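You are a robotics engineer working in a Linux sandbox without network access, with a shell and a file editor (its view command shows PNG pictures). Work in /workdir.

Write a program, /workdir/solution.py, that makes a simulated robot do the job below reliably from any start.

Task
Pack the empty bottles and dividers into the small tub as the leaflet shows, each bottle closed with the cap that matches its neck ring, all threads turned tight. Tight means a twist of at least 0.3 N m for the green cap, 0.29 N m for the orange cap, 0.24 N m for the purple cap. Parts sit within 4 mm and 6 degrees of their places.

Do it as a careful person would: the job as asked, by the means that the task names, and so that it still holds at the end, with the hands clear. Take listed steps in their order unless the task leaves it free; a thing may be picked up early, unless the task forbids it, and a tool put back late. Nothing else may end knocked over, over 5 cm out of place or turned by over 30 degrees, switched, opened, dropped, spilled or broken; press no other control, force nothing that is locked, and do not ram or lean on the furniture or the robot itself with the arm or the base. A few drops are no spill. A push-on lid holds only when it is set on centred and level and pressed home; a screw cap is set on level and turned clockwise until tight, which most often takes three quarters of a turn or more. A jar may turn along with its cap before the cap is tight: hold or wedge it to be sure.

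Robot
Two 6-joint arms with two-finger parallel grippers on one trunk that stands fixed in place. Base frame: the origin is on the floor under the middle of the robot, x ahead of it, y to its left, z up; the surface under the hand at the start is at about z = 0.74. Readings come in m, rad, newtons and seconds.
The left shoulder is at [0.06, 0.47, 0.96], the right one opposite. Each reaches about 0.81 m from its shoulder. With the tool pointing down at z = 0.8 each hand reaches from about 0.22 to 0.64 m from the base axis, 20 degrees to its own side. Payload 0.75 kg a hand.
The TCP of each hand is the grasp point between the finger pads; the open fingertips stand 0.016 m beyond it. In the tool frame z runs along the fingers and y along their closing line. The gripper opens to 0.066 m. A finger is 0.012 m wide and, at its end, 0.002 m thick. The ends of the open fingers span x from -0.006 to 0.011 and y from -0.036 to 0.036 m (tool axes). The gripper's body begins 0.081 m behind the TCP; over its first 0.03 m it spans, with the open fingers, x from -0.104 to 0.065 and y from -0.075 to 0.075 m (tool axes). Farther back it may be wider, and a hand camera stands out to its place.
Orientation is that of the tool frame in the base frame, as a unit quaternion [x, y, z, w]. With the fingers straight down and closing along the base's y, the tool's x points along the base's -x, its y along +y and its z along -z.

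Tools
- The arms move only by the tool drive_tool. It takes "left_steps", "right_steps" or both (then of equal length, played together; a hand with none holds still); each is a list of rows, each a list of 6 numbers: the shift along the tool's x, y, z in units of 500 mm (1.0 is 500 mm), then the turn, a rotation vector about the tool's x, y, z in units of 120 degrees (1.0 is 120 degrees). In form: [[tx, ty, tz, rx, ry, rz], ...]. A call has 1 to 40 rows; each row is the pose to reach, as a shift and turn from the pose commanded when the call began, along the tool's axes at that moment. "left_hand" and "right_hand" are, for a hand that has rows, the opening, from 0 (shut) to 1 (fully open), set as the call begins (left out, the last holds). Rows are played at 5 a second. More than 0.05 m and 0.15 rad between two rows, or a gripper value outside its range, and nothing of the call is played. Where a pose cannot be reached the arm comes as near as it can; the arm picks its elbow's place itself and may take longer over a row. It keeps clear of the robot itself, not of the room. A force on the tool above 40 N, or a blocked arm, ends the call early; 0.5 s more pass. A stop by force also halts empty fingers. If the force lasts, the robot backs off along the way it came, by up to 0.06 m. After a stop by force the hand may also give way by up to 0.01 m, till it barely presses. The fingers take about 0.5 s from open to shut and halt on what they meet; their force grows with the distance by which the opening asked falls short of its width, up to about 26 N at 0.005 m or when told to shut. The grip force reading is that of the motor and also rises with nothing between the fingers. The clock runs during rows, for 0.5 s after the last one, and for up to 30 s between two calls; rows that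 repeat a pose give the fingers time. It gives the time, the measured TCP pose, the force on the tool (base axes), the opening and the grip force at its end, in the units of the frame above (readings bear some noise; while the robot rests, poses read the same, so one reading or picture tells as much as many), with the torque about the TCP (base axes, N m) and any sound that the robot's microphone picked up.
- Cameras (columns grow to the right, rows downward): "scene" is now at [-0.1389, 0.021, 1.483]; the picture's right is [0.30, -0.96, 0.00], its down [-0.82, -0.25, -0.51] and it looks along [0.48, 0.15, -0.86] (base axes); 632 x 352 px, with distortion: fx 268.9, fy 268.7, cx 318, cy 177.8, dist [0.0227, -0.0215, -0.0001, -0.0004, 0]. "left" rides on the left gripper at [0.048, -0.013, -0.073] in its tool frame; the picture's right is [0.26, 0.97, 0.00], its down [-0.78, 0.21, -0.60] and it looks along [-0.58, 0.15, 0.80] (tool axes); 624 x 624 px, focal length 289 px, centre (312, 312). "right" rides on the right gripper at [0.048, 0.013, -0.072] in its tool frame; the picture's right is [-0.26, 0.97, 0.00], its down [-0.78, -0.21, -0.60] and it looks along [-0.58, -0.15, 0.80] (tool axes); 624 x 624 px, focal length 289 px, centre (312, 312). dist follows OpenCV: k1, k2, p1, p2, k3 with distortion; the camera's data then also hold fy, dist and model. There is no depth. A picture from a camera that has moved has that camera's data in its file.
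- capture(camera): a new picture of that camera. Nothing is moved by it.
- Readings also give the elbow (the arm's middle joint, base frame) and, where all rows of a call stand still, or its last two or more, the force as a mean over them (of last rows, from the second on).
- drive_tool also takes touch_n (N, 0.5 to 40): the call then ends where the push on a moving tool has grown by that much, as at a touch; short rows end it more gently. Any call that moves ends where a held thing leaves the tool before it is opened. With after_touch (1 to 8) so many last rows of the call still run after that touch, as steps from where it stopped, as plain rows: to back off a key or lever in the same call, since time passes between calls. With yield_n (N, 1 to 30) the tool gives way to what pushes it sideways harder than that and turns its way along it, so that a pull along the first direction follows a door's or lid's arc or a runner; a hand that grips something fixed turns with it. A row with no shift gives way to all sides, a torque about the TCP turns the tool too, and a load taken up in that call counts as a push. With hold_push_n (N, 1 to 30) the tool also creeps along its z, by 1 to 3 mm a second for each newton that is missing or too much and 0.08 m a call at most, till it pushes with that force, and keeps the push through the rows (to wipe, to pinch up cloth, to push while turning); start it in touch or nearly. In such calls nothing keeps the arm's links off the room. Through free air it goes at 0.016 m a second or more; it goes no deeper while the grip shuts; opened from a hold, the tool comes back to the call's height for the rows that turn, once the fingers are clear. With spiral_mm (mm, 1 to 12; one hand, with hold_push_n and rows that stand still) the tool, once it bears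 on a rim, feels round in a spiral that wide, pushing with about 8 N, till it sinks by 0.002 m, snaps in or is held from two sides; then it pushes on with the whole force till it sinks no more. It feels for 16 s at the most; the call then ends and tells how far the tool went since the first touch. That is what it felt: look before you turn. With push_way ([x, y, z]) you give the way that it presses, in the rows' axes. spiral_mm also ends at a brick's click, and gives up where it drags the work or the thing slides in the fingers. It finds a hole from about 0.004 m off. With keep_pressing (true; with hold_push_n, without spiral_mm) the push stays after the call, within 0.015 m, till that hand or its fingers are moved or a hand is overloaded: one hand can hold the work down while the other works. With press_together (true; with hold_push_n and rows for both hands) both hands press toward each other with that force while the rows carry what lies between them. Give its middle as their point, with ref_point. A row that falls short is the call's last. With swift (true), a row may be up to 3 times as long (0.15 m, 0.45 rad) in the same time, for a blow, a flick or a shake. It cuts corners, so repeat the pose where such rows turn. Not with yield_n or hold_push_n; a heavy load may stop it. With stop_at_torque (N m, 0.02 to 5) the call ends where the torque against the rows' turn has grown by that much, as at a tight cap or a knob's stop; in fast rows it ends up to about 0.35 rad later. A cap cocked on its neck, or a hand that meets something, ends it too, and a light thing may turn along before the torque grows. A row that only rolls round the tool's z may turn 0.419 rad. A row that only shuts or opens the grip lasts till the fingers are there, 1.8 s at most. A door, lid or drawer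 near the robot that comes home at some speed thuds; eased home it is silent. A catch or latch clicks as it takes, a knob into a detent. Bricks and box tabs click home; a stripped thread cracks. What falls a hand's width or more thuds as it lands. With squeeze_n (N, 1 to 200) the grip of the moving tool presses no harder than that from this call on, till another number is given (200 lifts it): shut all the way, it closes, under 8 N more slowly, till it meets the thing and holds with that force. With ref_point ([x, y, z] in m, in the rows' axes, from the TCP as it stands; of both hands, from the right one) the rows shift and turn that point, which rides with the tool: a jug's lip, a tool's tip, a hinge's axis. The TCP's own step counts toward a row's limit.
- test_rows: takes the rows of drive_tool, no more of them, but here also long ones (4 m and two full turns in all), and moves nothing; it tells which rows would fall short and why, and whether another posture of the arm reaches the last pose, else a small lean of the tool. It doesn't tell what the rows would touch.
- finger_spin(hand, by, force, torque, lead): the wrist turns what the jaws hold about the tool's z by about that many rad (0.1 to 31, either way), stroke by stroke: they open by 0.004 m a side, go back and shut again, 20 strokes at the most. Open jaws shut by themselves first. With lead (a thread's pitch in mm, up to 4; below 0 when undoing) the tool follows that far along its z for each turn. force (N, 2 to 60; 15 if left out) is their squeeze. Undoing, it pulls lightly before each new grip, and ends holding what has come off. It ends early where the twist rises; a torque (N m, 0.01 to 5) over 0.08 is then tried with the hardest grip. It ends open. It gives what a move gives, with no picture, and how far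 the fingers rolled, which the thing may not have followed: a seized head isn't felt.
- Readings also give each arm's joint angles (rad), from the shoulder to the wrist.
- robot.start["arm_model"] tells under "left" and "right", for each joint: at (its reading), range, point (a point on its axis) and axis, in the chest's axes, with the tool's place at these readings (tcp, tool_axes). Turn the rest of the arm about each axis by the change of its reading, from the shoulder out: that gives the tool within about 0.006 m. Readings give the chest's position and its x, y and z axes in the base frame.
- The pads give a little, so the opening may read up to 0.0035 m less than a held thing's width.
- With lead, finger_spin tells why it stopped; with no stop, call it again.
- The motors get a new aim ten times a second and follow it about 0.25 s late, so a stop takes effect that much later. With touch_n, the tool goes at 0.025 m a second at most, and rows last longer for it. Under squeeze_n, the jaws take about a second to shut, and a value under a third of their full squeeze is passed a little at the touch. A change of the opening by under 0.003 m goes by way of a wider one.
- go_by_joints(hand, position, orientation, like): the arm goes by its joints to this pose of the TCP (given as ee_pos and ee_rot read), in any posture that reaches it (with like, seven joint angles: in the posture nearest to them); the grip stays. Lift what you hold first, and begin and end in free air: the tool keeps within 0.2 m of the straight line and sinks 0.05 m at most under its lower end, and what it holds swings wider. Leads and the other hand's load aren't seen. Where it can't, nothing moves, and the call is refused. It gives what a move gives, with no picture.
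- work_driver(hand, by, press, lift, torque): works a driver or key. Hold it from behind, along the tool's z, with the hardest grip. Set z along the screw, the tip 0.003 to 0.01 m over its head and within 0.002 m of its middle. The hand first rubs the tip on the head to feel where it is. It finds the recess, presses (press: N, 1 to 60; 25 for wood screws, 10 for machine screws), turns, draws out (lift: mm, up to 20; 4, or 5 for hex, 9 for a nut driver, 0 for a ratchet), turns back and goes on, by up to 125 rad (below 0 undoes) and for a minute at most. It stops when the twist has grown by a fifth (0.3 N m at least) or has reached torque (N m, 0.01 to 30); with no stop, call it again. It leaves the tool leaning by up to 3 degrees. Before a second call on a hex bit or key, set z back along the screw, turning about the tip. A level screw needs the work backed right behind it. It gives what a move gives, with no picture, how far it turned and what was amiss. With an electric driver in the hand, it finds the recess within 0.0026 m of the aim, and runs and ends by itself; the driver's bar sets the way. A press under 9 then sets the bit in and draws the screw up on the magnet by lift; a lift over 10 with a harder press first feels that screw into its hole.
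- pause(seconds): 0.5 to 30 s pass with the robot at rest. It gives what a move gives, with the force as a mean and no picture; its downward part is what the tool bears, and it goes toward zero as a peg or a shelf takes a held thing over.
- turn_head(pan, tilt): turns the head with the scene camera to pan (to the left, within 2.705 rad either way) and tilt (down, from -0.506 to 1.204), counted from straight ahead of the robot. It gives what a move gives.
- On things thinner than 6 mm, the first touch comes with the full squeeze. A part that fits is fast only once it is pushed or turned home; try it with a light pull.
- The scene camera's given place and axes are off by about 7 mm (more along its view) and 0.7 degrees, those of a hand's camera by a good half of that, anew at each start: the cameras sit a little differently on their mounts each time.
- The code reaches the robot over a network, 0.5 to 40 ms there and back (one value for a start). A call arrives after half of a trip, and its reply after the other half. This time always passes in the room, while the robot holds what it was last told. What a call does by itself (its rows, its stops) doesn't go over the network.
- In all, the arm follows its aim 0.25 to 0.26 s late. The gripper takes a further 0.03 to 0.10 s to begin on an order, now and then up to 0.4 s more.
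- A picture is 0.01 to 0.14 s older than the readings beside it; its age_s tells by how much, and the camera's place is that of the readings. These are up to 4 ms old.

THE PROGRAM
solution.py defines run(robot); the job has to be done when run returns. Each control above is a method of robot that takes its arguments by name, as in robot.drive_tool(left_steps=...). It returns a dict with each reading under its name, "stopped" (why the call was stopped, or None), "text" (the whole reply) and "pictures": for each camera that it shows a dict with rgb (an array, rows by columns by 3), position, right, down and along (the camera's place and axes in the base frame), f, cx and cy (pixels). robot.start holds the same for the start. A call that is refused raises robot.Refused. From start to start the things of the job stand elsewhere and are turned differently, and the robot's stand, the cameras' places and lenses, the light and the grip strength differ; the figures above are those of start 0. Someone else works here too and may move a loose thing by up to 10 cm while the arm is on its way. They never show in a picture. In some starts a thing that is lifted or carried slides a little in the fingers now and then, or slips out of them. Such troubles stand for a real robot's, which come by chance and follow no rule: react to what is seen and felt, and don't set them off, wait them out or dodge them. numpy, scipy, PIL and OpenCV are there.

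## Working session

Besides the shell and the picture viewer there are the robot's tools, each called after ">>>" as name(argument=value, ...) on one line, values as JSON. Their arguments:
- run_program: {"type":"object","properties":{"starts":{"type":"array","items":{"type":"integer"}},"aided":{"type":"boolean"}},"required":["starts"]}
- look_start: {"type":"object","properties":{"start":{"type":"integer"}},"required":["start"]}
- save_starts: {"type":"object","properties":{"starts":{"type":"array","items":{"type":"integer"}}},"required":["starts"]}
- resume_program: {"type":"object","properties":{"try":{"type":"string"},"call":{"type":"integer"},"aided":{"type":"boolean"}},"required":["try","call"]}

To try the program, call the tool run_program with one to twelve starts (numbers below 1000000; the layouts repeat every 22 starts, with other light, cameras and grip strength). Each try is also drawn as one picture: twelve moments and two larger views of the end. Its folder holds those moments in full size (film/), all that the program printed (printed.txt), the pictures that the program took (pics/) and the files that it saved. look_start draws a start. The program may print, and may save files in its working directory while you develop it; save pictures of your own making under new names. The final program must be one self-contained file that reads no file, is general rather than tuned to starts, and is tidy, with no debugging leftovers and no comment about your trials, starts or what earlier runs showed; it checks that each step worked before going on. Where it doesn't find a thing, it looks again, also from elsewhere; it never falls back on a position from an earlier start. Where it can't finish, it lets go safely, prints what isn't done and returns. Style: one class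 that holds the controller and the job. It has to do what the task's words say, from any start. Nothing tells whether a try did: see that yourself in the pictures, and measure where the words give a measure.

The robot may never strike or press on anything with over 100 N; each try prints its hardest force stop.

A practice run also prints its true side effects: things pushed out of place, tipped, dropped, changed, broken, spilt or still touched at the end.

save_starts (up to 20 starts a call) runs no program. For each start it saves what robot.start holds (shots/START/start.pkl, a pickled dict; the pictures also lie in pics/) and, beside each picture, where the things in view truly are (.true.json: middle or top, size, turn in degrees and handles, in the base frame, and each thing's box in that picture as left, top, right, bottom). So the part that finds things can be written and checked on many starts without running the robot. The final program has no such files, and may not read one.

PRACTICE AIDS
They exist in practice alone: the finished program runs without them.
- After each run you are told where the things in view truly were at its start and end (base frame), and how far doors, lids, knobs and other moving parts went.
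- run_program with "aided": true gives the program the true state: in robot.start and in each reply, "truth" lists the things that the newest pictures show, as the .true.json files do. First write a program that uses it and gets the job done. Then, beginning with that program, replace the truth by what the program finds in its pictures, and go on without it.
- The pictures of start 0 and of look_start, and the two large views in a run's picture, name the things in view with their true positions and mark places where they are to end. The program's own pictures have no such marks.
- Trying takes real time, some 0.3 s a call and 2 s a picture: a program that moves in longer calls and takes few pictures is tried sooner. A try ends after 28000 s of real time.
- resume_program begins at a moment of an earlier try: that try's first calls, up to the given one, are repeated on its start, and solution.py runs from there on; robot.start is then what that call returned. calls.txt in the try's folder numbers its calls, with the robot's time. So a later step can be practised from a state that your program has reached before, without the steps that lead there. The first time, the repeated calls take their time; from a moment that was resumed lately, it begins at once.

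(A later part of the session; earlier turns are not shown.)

```bash
cd /workdir && wc -l src/* && cat src/k_class.py src/m_motion.py
```

```text
   176 src/a_geometry.py
   153 src/b_things.py
   238 src/c_pictures.py
    80 src/d_search.py
    37 src/k_class.py
   254 src/m_motion.py
   291 src/n_seeing.py
   273 src/p_handling.py
   161 src/q_tub.py
    33 src/r_dividers.py
    28 src/s_bottles.py
   167 src/t_caps.py
   106 src/u_finish.py
    73 src/z_dev.py
     2 src/z_run.py
  2072 total
class Packer:
    """The controller of both arms, what is known of the table, and the job."""

    def __init__(self, robot):
        self.robot, self.state = robot, robot.start
        self.random = np.random.default_rng(0)
        self.arm = {hand: SimpleNamespace(offset=np.zeros(6), seat=np.eye(4), mount=np.eye(4),
                                          gain=np.ones(3, np.float32), load=None, held=None) for hand in SIDE}
        for hand in SIDE:
            self.forget_command(hand)
            self.arm[hand].lens = invert(self.read_pose(hand)) @ camera_pose(robot.start['pictures'][hand])
        self.things, self.tub, self.rack = [], None, None
        self.edge, self.back = 0.3, 0.7  # x of the table's near edge and of the leaflet's foot
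        self.capper = self.holder = self.station = None

    def all(self, kind, **wanted):
        return [thing for thing in self.things
                if thing.kind == kind and all(getattr(thing, key) == value for key, value in wanted.items())]

    def free_hands(self):
        return [hand for hand in SIDE if self.arm[hand].held is None]

    def cargo(self, thing):
        """What sits in the thing and moves with it."""
        return [other for other in self.things if thing is self.tub and other.place == 'tub']

    def solids(self, *skip):
        """The table, what is stored at its back, and the things that no hand holds."""
        fixed = [block(shift(z=TABLE - 0.5), [2, 2, 0.5]), block(shift(self.back + 0.55, 0, TABLE), [0.5, 2, 0.12])]
        things = [thing for thing in self.things if thing.place not in ('hand', 'lost') and id(thing) not in map(id, skip)]
        return fixed + [solid for thing in things for solid in solids_of(thing)]

    def move(self, thing, pose):
        """Notes where a thing is; what sits in it goes along."""
        thing.pose = pose
        for other in self.cargo(thing):
            other.pose = pose @ other.seat
    # ---- Moving the arms ----

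    def read_joints(self, hand):
        return np.delete(self.state[hand + '_joint angles'], 2)

    def joints(self, hand):
        return self.read_joints(hand) + self.arm[hand].offset

    def read_pose(self, hand):
        pose = shift(*self.state[hand + '_ee_pos'])
        pose[:3, :3] = Rotation.from_quat(self.state[hand + '_ee_rot']).as_matrix()
        return pose

    def correction(self, hand, read_joints):
        """What turns a pose as the motors read it into the true one."""
        return forward(hand, read_joints + self.arm[hand].offset) @ invert(forward(hand, read_joints))

    def pose(self, hand):
        return self.correction(hand, self.read_joints(hand)) @ self.read_pose(hand)

    def goal(self, hand):
        return forward(hand, self.arm[hand].aim)

    def width(self, hand):
        return self.state[hand + '_gripper_width']

    def forget_command(self, hand):
        """After a stop both arms go on from about the measured pose."""
        arm = self.arm[hand]
        arm.command, arm.aim, arm.way, arm.extra = self.read_pose(hand), self.joints(hand), np.zeros(6), np.zeros(6)
        arm.in_step = False

    def cut_short(self, hand):
        """Whether the last call ended before it was through."""
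        hands = list(SIDE) if self.state['stopped'] else [hand] * ('out of reach' in self.state['text'])
        for side in hands:
            self.forget_command(side)
        return bool(hands)

    def play(self, hand, poses, opening=None, **options):
        """Sends commanded poses as rows; tells whether they all ran."""
        arm, rows = self.arm[hand], []
        for start, end in zip([arm.command] + list(poses), poses):
            step = untwist(invert(start) @ end)
            rolls_only = norm(step[3:5]) < 1e-6 and norm(step[:2]) < 1e-6
            rows += list(between(start, end, int(max(norm(step[:3]) / 0.048, norm(step[3:]) / (0.41 if rolls_only else 0.145))) + 1))
        if opening is not None:
            options[hand + '_hand'] = float(np.clip(opening / FULL_OPENING, 0, 1))
        while rows:
            turned = norm(untwist(invert(arm.command) @ np.array(rows[:40]))[:, 3:], axis=1)
            count = int(np.argmax(np.r_[turned, np.pi] > 2.0))
            steps = untwist(invert(arm.command) @ np.array(rows[:count])) / np.repeat([0.5, rad(120)], 3)
            self.state = self.robot.drive_tool(**{hand + '_steps': steps.tolist()}, **options)
            arm.command, rows = rows[count - 1], rows[count:]
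            self.trace(hand)  #dev
            if self.cut_short(hand):
                return False
        return True

    def command_for(self, hand, lead=1):
        """The command that brings the arm to its aim; without the lead for friction, the one that keeps it there."""
        arm = self.arm[hand]
        return forward(hand, arm.aim - arm.offset - lag(hand, arm.aim, lead * arm.way) + lead * arm.extra)

    def follow(self, hand, path, rest=(1, 0), **options):
        """Follows true joint angles row by row, leading each joint by its friction; rest lists the leads at the end."""
        arm, poses = self.arm[hand], []
        arm.aim, arm.way, arm.extra = self.joints(hand), np.zeros(6), np.zeros(6)
        arm.aim += self.wrist_slack(arm.aim, path[0])
        last = arm.aim
        for joints in path:
            moves = abs(joints - last) > 0.0015
            arm.way, last = np.where(moves, np.sign(joints - last), arm.way), np.where(moves, joints, last)
            if not poses:
                poses.append(self.command_for(hand))
            arm.aim = joints
            poses.append(self.command_for(hand))
        return self.play(hand, poses + [self.command_for(hand, lead) for lead in rest], **options)

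    @staticmethod
    def wrist_slack(joints, other):
        """The part of the difference that a nearly straight wrist can take up without turning the tool."""
        idle = np.array([0, 0, 0, 1, 0, -1.0])
        return idle * np.clip(idle @ (other - joints) / 2, -0.05, 0.05) * (abs(joints[4]) < 0.3)

    def glide(self, hand, goal, step=0.02, angle=0.1, **options):
        """Moves the tool along a straight line."""
        start, path = self.pose(hand), [self.joints(hand)]
        way = untwist(invert(start) @ goal)
        for pose in between(start, goal, int(max(norm(way[:3]) / step, norm(way[3:]) / angle)) + 1):
            path.append(nearest_joints(hand, pose, path[-1]))
        return self.follow(hand, path[1:], **options)

    def miss(self, hand, goal=None, focus=(0, 0, 0)):
        """Shift (of the focus, a point in the tool frame) and turn that are left to the goal."""
        goal, pose = self.goal(hand) if goal is None else goal, self.pose(hand)
        return np.r_[(goal - pose)[:3] @ np.r_[focus, 1], untwist(goal @ invert(pose))[3:]]

    def settle(self, hand, tolerance=0.0012, focus=(0, 0, 0), tries=4):
        """Nudges the joints that friction has left off their aim."""
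        arm, weight = self.arm[hand], np.array([1, 1, 0.6, 0.08, 0.08, 0.08])
        for _ in range(tries):
            error = self.miss(hand, focus=focus) * weight
            if norm(error) < tolerance or norm(error) > 0.03:
                break
            effect = np.array([self.miss(hand, forward(hand, arm.aim + step), focus) * weight - error
                               for step in 0.001 * np.eye(6)]).T / 0.001
            change = np.linalg.solve(effect.T @ effect + 0.02 ** 2 * np.eye(6), effect.T @ error)
            matter = abs(change) * norm(effect, axis=0)
            chosen = matter > min(tolerance / 2, 0.9 * matter.max())
            onward = np.sign(change) == arm.way
            arm.extra = np.where(chosen, np.where(onward, arm.extra + change, -0.3 * change), arm.extra)
            arm.way = np.where(chosen, np.sign(change), arm.way)
            self.play(hand, [self.command_for(hand, lead) for lead in (1, 1, 1, 0)])
        return norm(self.miss(hand, focus=focus) * weight)

    def grip(self, hand, opening, **options):
        """Sets the opening and gives the fingers time; returns the width that they come to."""
        self.play(hand, [self.arm[hand].command] * 4, opening, **options)
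        return self.width(hand)

    def swing(self, hand, goal, **options):
        """Moves all joints evenly; a way through the straight wrist is left to go_by_joints."""
        start = self.joints(hand)
        if min(abs(start[4]), abs(goal[4])) > 0.2 and start[4] * goal[4] > 0:
            poses = forward(hand, np.linspace(start, goal, 9))
            steps = untwist(invert(poses[:-1]) @ poses[1:])
            count = int(8 * max(norm(steps[:, :3], axis=1).max() / 0.04, norm(steps[:, 3:], axis=1).max() / 0.14)) + 1
            return self.follow(hand, np.linspace(start, goal, count + 1)[1:], **options)
        if options.get('opening') is not None:
            self.grip(hand, options['opening'])
        return all(self.jump(hand, joints) for joints in np.linspace(start, goal, int(abs(goal - start).max() / 0.9) + 2)[1:])

    def jump(self, hand, goal):
        """Goes by the joints; this also pins down the pose that the robot takes as commanded."""
        arm, start = self.arm[hand], self.joints(hand)
        arm.aim, arm.way, arm.extra = goal, np.sign(goal - start) * (abs(goal - start) > 0.02), np.zeros(6)
        command = self.command_for(hand)
        try:
            self.state = self.robot.go_by_joints(
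                hand=hand, position=command[:3, 3].tolist(), like=np.insert(goal - arm.offset, 2, 0).tolist(),
                orientation=Rotation.from_matrix(command[:3, :3]).as_quat().tolist())
        except self.robot.Refused as why:
            self.note('refused', why)  #dev
            return self.follow(hand, np.linspace(start, goal, 13)[1:])
        arm.command, arm.in_step = command, True
        self.trace(hand, 'joints')  #dev
        return not self.cut_short(hand)

    # ---- Planning motions ----

    def arm_solids(self, hand, joints=None):
        elbow, wrist, tip = links(hand, self.joints(hand) if joints is None else joints)
        return [rod(SHOULDER[hand], elbow[:3, 3], 0.04), rod(elbow[:3, 3], wrist[:3, 3], 0.04),
                block(tip @ shift(z=-0.16), [0, 0, 0.07], 0.04), block(tip @ shift(z=-0.09), [0.03, 0.076, 0.016]),
                block(tip @ shift(-0.022, 0, -0.105), [0.082, 0.025, 0.033]),
                block(tip @ shift(z=-0.055), [0.028, self.width(hand) / 2 + 0.029, 0.02]),
                block(tip @ shift(z=-0.01), [0.016, self.width(hand) / 2 + 0.02, 0.026])]

    def clearance(self, hand, joints, opening, solids, load=None):
        """How near hand, forearm and load come to the solids and to the robot's stand, for each posture."""
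        elbow, wrist, tip = links(hand, joints)
        balls = hand_balls(opening) if load is None else np.vstack([hand_balls(opening), load])
        forearm = carry(elbow, np.outer([0.05, 0.12, 0.19, 0.25], Z))
        points = np.concatenate([carry(tip, balls[:, :3]), forearm], -2)
        stand = [block(shift(*SHOULDER[hand] - 0.1 * Z), [0, 0, 0.17], 0.11), block(shift(z=0.4), [0.186, 1, 0.44])]
        return (gap(points, solids + stand) - np.r_[balls[:, 3], [0.036] * 4]).min(-1)

    @staticmethod
    def strain(hand, paths):
        """Joints and cost (infinite where out of range) of tool paths (n x steps), for both wrist postures."""
        joints, span = inverse(hand, paths)
        room = np.minimum(joints - JOINT_LOW, JOINT_HIGH - joints).min(-1)
        cost = ((np.maximum(span - 0.545, 0) / 0.02) ** 2 + (np.maximum(0.3 - room, 0) / 0.15) ** 2
                + (np.maximum(0.45 - abs(joints[..., 4]), 0) / 0.15) ** 2)
        cost = np.where((span > REACH) | (room < 0.1) | (abs(joints[..., 4]) < 0.12), np.inf, cost).max(-1)
        if paths.shape[1] > 1:
            cost[abs(np.diff(joints, axis=-2)).max((-1, -2)) > 1.3] = np.inf
        return joints, cost

    def choose(self, hand, paths, cost, opening, solids, load=None, margin=0.002, comfort=0.02, like=None):
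        """The best of the tool paths that is in reach and clear, or None."""
        like = self.joints(hand) if like is None else like
        joints, strain = self.strain(hand, paths)
        total = (strain + cost + 0.15 * abs(joints[:, :, 0] - like).sum(-1)).ravel()
        joints, order, best = joints.reshape((-1,) + joints.shape[2:]), np.argsort(total), None
        order = order[np.isfinite(total[order])]
        for batch in np.split(order, range(40, len(order), 40)):
            if not len(batch) or best and total[batch[0]] > best.cost:
                break
            room = self.clearance(hand, joints[batch], opening, solids, load).min(-1)
            rating = np.where(room < margin, np.inf, total[batch] + 6 * np.maximum(1 - room / comfort, 0) ** 2)
            k = rating.argmin()
            if rating[k] < (best.cost if best else np.inf):
                index = batch[k] % len(paths)
                best = SimpleNamespace(hand=hand, index=index, path=paths[index], joints=joints[batch[k]],
                                       cost=rating[k], room=room[k])
        return best

    def route(self, hand, goal, opening, solids):
        """Waypoints in joint space that keep clear on the way to the goal."""
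        start, load = self.joints(hand), self.arm[hand].load

        def rate(route):
            way = np.vstack([np.linspace(a, b, int(abs(b - a).max() / 0.07) + 2) for a, b in zip(route, route[1:])])
            room = self.clearance(hand, way, opening, solids, load)
            tips = forward(hand, way)[:, :3, 3]
            wanted = np.minimum.reduce([np.full(len(way), 0.03)] + [
                room[end] - 0.002 + 0.2 * norm(tips - tips[end], axis=1) for end in (0, -1)])
            return min((room - wanted).min(), (REACH + 0.012 - inverse(hand, forward(hand, way))[1]).min())

        def raised(joints, angle):
            return np.clip(joints - angle * np.array([0, 1, -0.5, 0, 0, 0]), JOINT_LOW + 0.1, JOINT_HIGH - 0.1)

        routes = [[start, goal]]
        for angle in (0.2, 0.4, 0.7):
            up, over = raised(start, angle), raised(goal, angle)
            routes += [[start, (up + over) / 2, goal], [start, over, goal], [start, up, goal], [start, up, over, goal]]
        for _ in range(60):
            angles = self.random.uniform(0.1, 0.8, 3)
            middle = raised((start + goal) / 2 + self.random.normal(0, 0.35, 6), angles[2])
            routes.append([start, raised(start, angles[0] / 2), middle, raised(goal, angles[1] / 2), goal])
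        best, best_rating = None, -np.inf
        for route in routes:
            rating = rate(route)
            if rating > best_rating:
                best, best_rating = route, rating
            if rating >= 0:
                break
        self.note('route', len(best), round(best_rating, 4), [f.name for f in traceback.extract_stack()[-5:-2]]) if best_rating < 0 else 0  #dev
        if best_rating < -0.022:
            raise RuntimeError('there is no clear way for the %s arm' % hand)
        return best[1:]

    def travel(self, hand, goal, opening=None):
        """Goes through free air to these joint angles."""
        for _ in range(3):
            if not self.arm[hand].in_step:
                self.jump(hand, self.joints(hand) - [0, 0.025, 0, 0, 0, 0])
            solids = self.solids() + self.arm_solids(OTHER[hand])
            if self.holds(OTHER[hand]):
                solids += solids_of(self.arm[OTHER[hand]].held)
            route = self.route(hand, goal, max(self.width(hand), opening or 0), solids)
            if all(self.swing(hand, joints, opening=opening, rest=(1, 0) * (joints is route[-1])) for joints in route):
                if norm(self.miss(hand, forward(hand, goal))[:3]) < 0.014:
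                    return
                self.note('off', self.miss(hand, forward(hand, goal)) * 1000)  #dev
                self.arm[hand].in_step = False
        raise RuntimeError('the %s arm did not get where it should' % hand)

    def park(self, hand):
        pose = shift(0.27, 0.5 * SIDE[hand], 1.04) @ tool(0.35 * SIDE[hand], 0.1)
        if norm(self.miss(hand, pose)[:3]) > 0.03:
            self.travel(hand, inverse(hand, pose)[0][0])
```

```bash
cd /workdir && cat src/t_caps.py src/u_finish.py src/z_run.py
```

```text
    # ---- Caps ----

    def plan_cap(self, cap, bottle):
        """The capping hand comes straight down, its wrist wound back for a long clockwise stroke."""
        hand, grasps = self.capper, cap_grasps([0])
        targets = shift(*mouth(bottle)) @ turn(2, rad(np.arange(0, 360, 15)))
        wound = -SIDE[hand] * inverse(hand, targets @ grasps.poses[0, 0])[0][0, :, 5]
        return self.plan_carry([hand], cap, grasps, targets, 4 * abs(wound + 2.5), [0.035 * Z])

    def pick_up_cap(self, bottle):
        """Takes a cap for the bottle; one that lies out of reach is passed on by way of the table."""
        for cap in self.all('cap', sort=bottle.sort, place='lost'):
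            self.find_again(cap)
        cap = min(self.all('cap', sort=bottle.sort, place='table'),
                  key=lambda cap: norm(cap.pose[:3, 3] - SHOULDER[self.capper]))
        plan = self.plan_cap(cap, bottle)
        if plan is None or plan.pick.cost > 9:
            self.put_aside(cap, self.station_room(), self.capper)
            plan = self.plan_cap(cap, bottle)
        return plan if plan and self.take(plan) and self.bring_over(plan) else None

    def hold_bottle(self, bottle):
        """The holding arm grips the bottle's body from its own side, just over the dividers."""
        hand, before = self.holder, mouth(bottle)
        inward = heading(-self.row_of(hand) * self.tub.pose[:3, 1])
        yaw, pitch = grid(rad(np.arange(-12, 13, 3)), rad([70, 74, 78, 82]))
        poses = shift(*before[:2], TABLE + WAIST) @ tool(inward + yaw, pitch, np.pi) @ shift(z=-0.007)
        paths = shift(z=np.array([0.02, 0, 0])) @ poses[:, None] @ shift(z=np.array([-0.062, -0.04, 0]))
        hold = self.choose(hand, paths, (yaw / 0.07) ** 2 + ((pitch - rad(78)) / 0.1) ** 2, 0.062,
                           self.solids(*self.all('bottle', place='tub')), margin=0.0, comfort=0.01)
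        if hold is None:
            raise RuntimeError('the %s bottle is out of reach' % bottle.sort)
        self.travel(hand, hold.joints[0], 0.062)
        if not self.look_at(bottle, hand):
            return False
        _, near, there = shift(*mouth(bottle) - before) @ hold.path
        self.glide(hand, near)
        if not self.in_place(hand):
            return False
        self.glide(hand, there, step=0.012)
        got = self.grip(hand, 0)
        self.tell(bottle, 'hold', got, self.miss(hand) * 1000, hold.cost, hold.room, self.pose(hand)[2, 3])  #dev
        return 0.047 < got < 0.059

    def free_bottle(self):
        hand = self.holder
        if hand and abs(self.pose(hand)[2, 3] - TABLE - WAIST) < 0.015 and not self.arm[hand].held:
            self.grip(hand, 0.062)
            self.glide(hand, shift(z=0.01) @ self.pose(hand) @ shift(z=-0.062), step=0.012)

    def set_cap(self, plan, bottle):
        """Sets the held cap level on the neck; tells whether it has sunk onto the start of the thread.

        It steers by the camera of the capping hand alone, which sees both the cap and the neck's ring.
        """
        hand, arm = self.capper, self.arm[self.capper]
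        if distance(self.pose(hand), plan.put.path[0]) > 0.012:
            self.bring_over(plan)
        for attempt in range(5):
            pictures = [self.snap(hand)]
            if not self.spot(bottle, pictures) or not self.check_hold(hand, pictures, bottle):
                return False
            goal = shift(*mouth(bottle) - plan.target[:3, 3]) @ plan.target @ invert(arm.hold)
            self.tell(arm.held, 'cap hover', self.miss(hand, goal) * 1000, untwist(arm.hold @ plan.grasp)[:3] * 1000)  #dev
            if attempt and norm(self.miss(hand, goal)[:2]) < 0.001:
                break
            self.glide(hand, shift(z=0.014) @ goal)
            self.settle(hand, 0.0007)
        if self.lower(hand, goal, (0.004, 0.001)):
            self.glide(hand, shift(z=-0.003) @ goal, rest=(1,))
        self.tell(arm.held, 'cap down', self.miss(hand, goal) * 1000, self.yaws())  #dev
        if self.miss(hand, goal)[2] > -0.004:
            return distance(arm.hold, invert(plan.grasp)) < 0.003 or self.regrip(bottle)
        self.glide(hand, shift(z=0.035) @ goal)
        return False

    def wrist(self):
        """How far the capping hand is turned clockwise."""
        return -SIDE[self.capper] * self.joints(self.capper)[5]

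    def roll(self, angle, sink=0.0, step=0.3, **options):
        """Turns the capping hand about its own axis (clockwise, seen from above) and follows a thread down."""
        hand, count = self.capper, int(abs(angle) / step) + 1
        part = np.arange(1, count + 1) / count
        done = self.play(hand, self.arm[hand].command @ turn(2, angle * part) @ shift(z=sink * part), **options)
        self.arm[hand].aim = self.joints(hand)
        return done

    def regrip(self, bottle):
        """Takes a new, square grip of the cap on the bottle, with the wrist wound back; tells whether it has it."""
        hand, arm = self.capper, self.arm[self.capper]
        centre = (self.pose(hand) @ arm.hold)[:3, 3]
        self.grip(hand, 0.04)
        self.glide(hand, shift(*centre[:2], mouth(bottle)[2] + 0.009) @ tool(heading(-self.pose(hand)[:3, 0])))
        self.roll(-2.5 - self.wrist(), step=0.4)
        got = self.grip(hand, 0)
        self.note('regrip', got, self.pose(hand)[:3, 3])  #dev
        self.set_held(hand, arm.held, invert(cap_grasps([0]).poses[0, 0]))
        return self.holds(hand) and abs(got - arm.held_width) < 0.002

    def screw(self, bottle):
        """Turns the cap stroke by stroke until it is snug; one that jams early or never takes is taken off again."""
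        hand, turned = self.capper, 0.0
        for stroke in range(3):
            if stroke and not self.regrip(bottle):
                break
            start = self.wrist()
            free = self.roll(2.7 - start, 0.002, 0.1 if stroke else 0.25, stop_at_torque=0.14)
            turned += self.wrist() - start
            self.tell(self.arm[hand].held, 'stroke', np.degrees(turned), free, self.pose(hand)[:3, 3], self.yaws())  #dev
            if not free and turned > rad(200):
                return True
            if not free:
                break
        self.roll(-2.7 - self.wrist(), -0.002)
        self.glide(hand, shift(z=0.04) @ self.pose(hand), step=0.008)
        return False

    def tighten(self, wanted):
        """Turns on in small steps; returns the greatest twist, less the wrist's own friction."""
        hand, most = self.capper, 0.0
        for _ in range(16):
            self.roll(rad(2.5), step=0.03)
            first = self.state[hand + '_ft_torque'][2]
            self.play(hand, [self.arm[hand].command] * 3)
            most = max(most, (first + self.state[hand + '_ft_torque'][2]) / 2 - 0.05)
            self.note('tighten', first, self.state[hand + '_ft_torque'][2], self.state[self.holder + '_ft_torque'][2], self.width(self.holder), self.yaws())  #dev
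            if most > wanted or self.wrist() > 2.9:
                break
        return most

    def fasten(self, cap, bottle):
        """Turns a snug cap tight, with a new grip where the twist stays too low."""
        for attempt in range(3):
            if attempt and not self.regrip(bottle):
                break
            cap.twist = max(cap.twist, self.tighten(1.25 * TIGHT[cap.sort]))
            if cap.twist > 1.1 * TIGHT[cap.sort]:
                break
        self.let_go(self.capper, 0.042, 'tub')
        cap.place, cap.seat = 'tub', shift(*bottle.seat[:3, 3] + (BOTTLE_HALF - 0.004) * Z)
        cap.pose = self.tub.pose @ cap.seat
        self.tell(cap, 'closed', cap.twist)  #dev

    def close_bottle(self, colour):
        """Screws a cap onto the bottle in the holding arm's row, while that arm keeps the bottle from turning."""
        for _ in range(6):
            self.bring_tub()
            bottle = self.in_cell(colour, self.row_of(self.holder))
            plan = self.pick_up_cap(bottle)
            if plan is None:
                continue
            if self.hold_bottle(bottle) and self.set_cap(plan, bottle) and self.screw(bottle):
                self.fasten(plan.thing, bottle)
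            self.free_bottle()
            if plan.thing.place == 'tub':
                return
            self.lay_back(plan)
        raise RuntimeError('a bottle could not be closed with its %s cap' % colour)

    def close_bottles(self):
        """The holding arm reaches only the nearer row, so the tub is turned round for the other one."""
        for turns in (0, 1):
            self.bring_tub(turns)
            for colour in COLUMNS:
                self.close_bottle(colour)
                self.checkpoint('cap%d%s' % (turns, colour))  #dev
    # ---- The last check ----

    def inspect(self):
        """Looks at the packed tub from several sides; returns each cap with the way from it to the middle of its cell."""
        point, pictures, caps = self.tub.pose[:3, 3] + 0.11 * Z, [], self.all('cap', place='tub')
        for hand, turns in ((self.holder, [0]), (self.capper, [-1.3, 0, 1.3])):
            self.park(OTHER[hand])
            for toward in heading(point - SHOULDER[hand]) + np.array(turns):
                view = self.choose_view(hand, point, 0.25, rad(35), toward)
                if view is not None:
                    self.travel(hand, view, FULL_OPENING)
                    pictures.append(self.snap(hand))
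        if not self.spot(self.tub, pictures):
            self.find_again(self.tub)
        shown = self.fit([self.tub] + caps, pictures, lambda thing: SETTLED if thing is self.tub else [0.003, 0.003, 0.001, 0, 0, 0])
        ways = []
        for cap, share in zip(caps, shown[1:]):
            ways.append((cap, (self.tub.pose @ cap.seat - cap.pose)[:3, 3] * [1, 1, 0]))
            self.tell(cap, 'inspect', share, self.tub.pose[:3, :3].T @ ways[-1][1] * -1000)  #dev
        return ways

    def shift_bottle(self, cap, way):
        """Lifts a bottle a little by its cap and sets it down this much farther."""
        hand, grasps = self.capper, cap_grasps([0])
        solids = [solid for other in self.all('cap', place='tub') if other is not cap for solid in solids_of(other)]
        grasp = self.choose(hand, above(cap.pose @ grasps.poses[0], 0.05, 0), 0, 0.042, solids)
        if grasp is None:
            return
        self.travel(hand, grasp.joints[0], 0.042)
        if not self.look_at(cap, hand):
            return
        goal = cap.pose @ grasps.poses[0, grasp.index]
        self.glide(hand, goal, step=0.012)
        self.settle(hand, 0.0008)
        if grasps.width[0] < self.grip(hand, 0) < grasps.width[1]:
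            end = shift(*way) @ self.pose(hand)
            self.glide(hand, shift(z=0.004) @ end, step=0.003)
            self.settle(hand, 0.0006, (0, 0, 0.15))
            self.glide(hand, end, step=0.003)
            self.tell(cap, 'shifted', self.miss(hand) * 1000)  #dev
            cap.pose = shift(*way) @ cap.pose
        self.grip(hand, 0.042)
        self.glide(hand, shift(z=0.05) @ self.pose(hand))

    def centre_bottles(self):
        """The bottles have play in their cells: those that stand off the middle are set right. Returns the worst offset."""
        for attempt in range(4):
            ways = self.inspect()
            astray = [(cap, way) for cap, way in ways if norm(way) > (0.0028 if attempt else 0.0022)]
            if not astray or attempt == 3:
                return max(norm(way) for _, way in ways)
            for cap, way in astray:
                self.shift_bottle(cap, way)

    # ---- The job ----

    def do_job(self):
        self.survey(self.survey_pictures())
        for thing in self.things:
            if thing.place == 'lost':
                self.find_again(thing)
        self.choose_sides()
        self.checkpoint('survey')  #dev
        self.pack_dividers()
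        self.checkpoint('dividers')  #dev
        self.pack_bottles()
        self.checkpoint('bottles')  #dev
        self.close_bottles()
        if self.centre_bottles() > 0.004:
            print('Not done: a bottle stands more than 4 mm off the middle of its cell.')

    def give_up(self):
        """Lays down what the hands hold."""
        for hand, arm in self.arm.items():
            if self.holds(hand):
                thing = arm.held
                x, y = grid(np.arange(self.edge + 0.1, self.back - 0.1, 0.02), SIDE[hand] * np.arange(0.1, 0.5, 0.02))
                spot = np.c_[x, y, 0 * x + TABLE + 0.02][gap(np.c_[x, y, 0 * x + TABLE + 0.02], self.solids()[1:]).argmax()]
                pose = shift(*spot) @ tool(0)
                balls = carry(pose, arm.load[:, :3])[:, 2] - arm.load[:, 3]
                pose = shift(z=TABLE - min(balls.min(), spot[2] - 0.016)) @ pose
                self.travel(hand, inverse(hand, shift(z=0.12) @ pose)[0][0])
                self.glide(hand, pose, step=0.012)
                self.let_go(hand, FULL_OPENING)

    def report(self):
        """Prints what isn't done."""
        for thing in self.things:
            if thing.kind in ('divider', 'bottle', 'cap') and thing.place != 'tub':
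                print('Not done: a %s %s is not in its place.' % (thing.sort, thing.kind))
            elif thing.kind == 'cap' and thing.twist < TIGHT[thing.sort]:
                print('Not done: a %s cap is not tight.' % thing.sort)

    def run(self):
        try:
            self.do_job()
        except (RuntimeError, self.robot.Refused) as trouble:
            print('Stopped early: %s.' % trouble)
            self.note(traceback.format_exc())  #dev
            for step in (self.free_bottle, self.give_up):
                with contextlib.suppress(RuntimeError, self.robot.Refused):
                    step()
        for hand in SIDE:
            with contextlib.suppress(RuntimeError, self.robot.Refused):
                self.park(hand)
        self.report()
def run(robot):
    Packer(robot).run()
```

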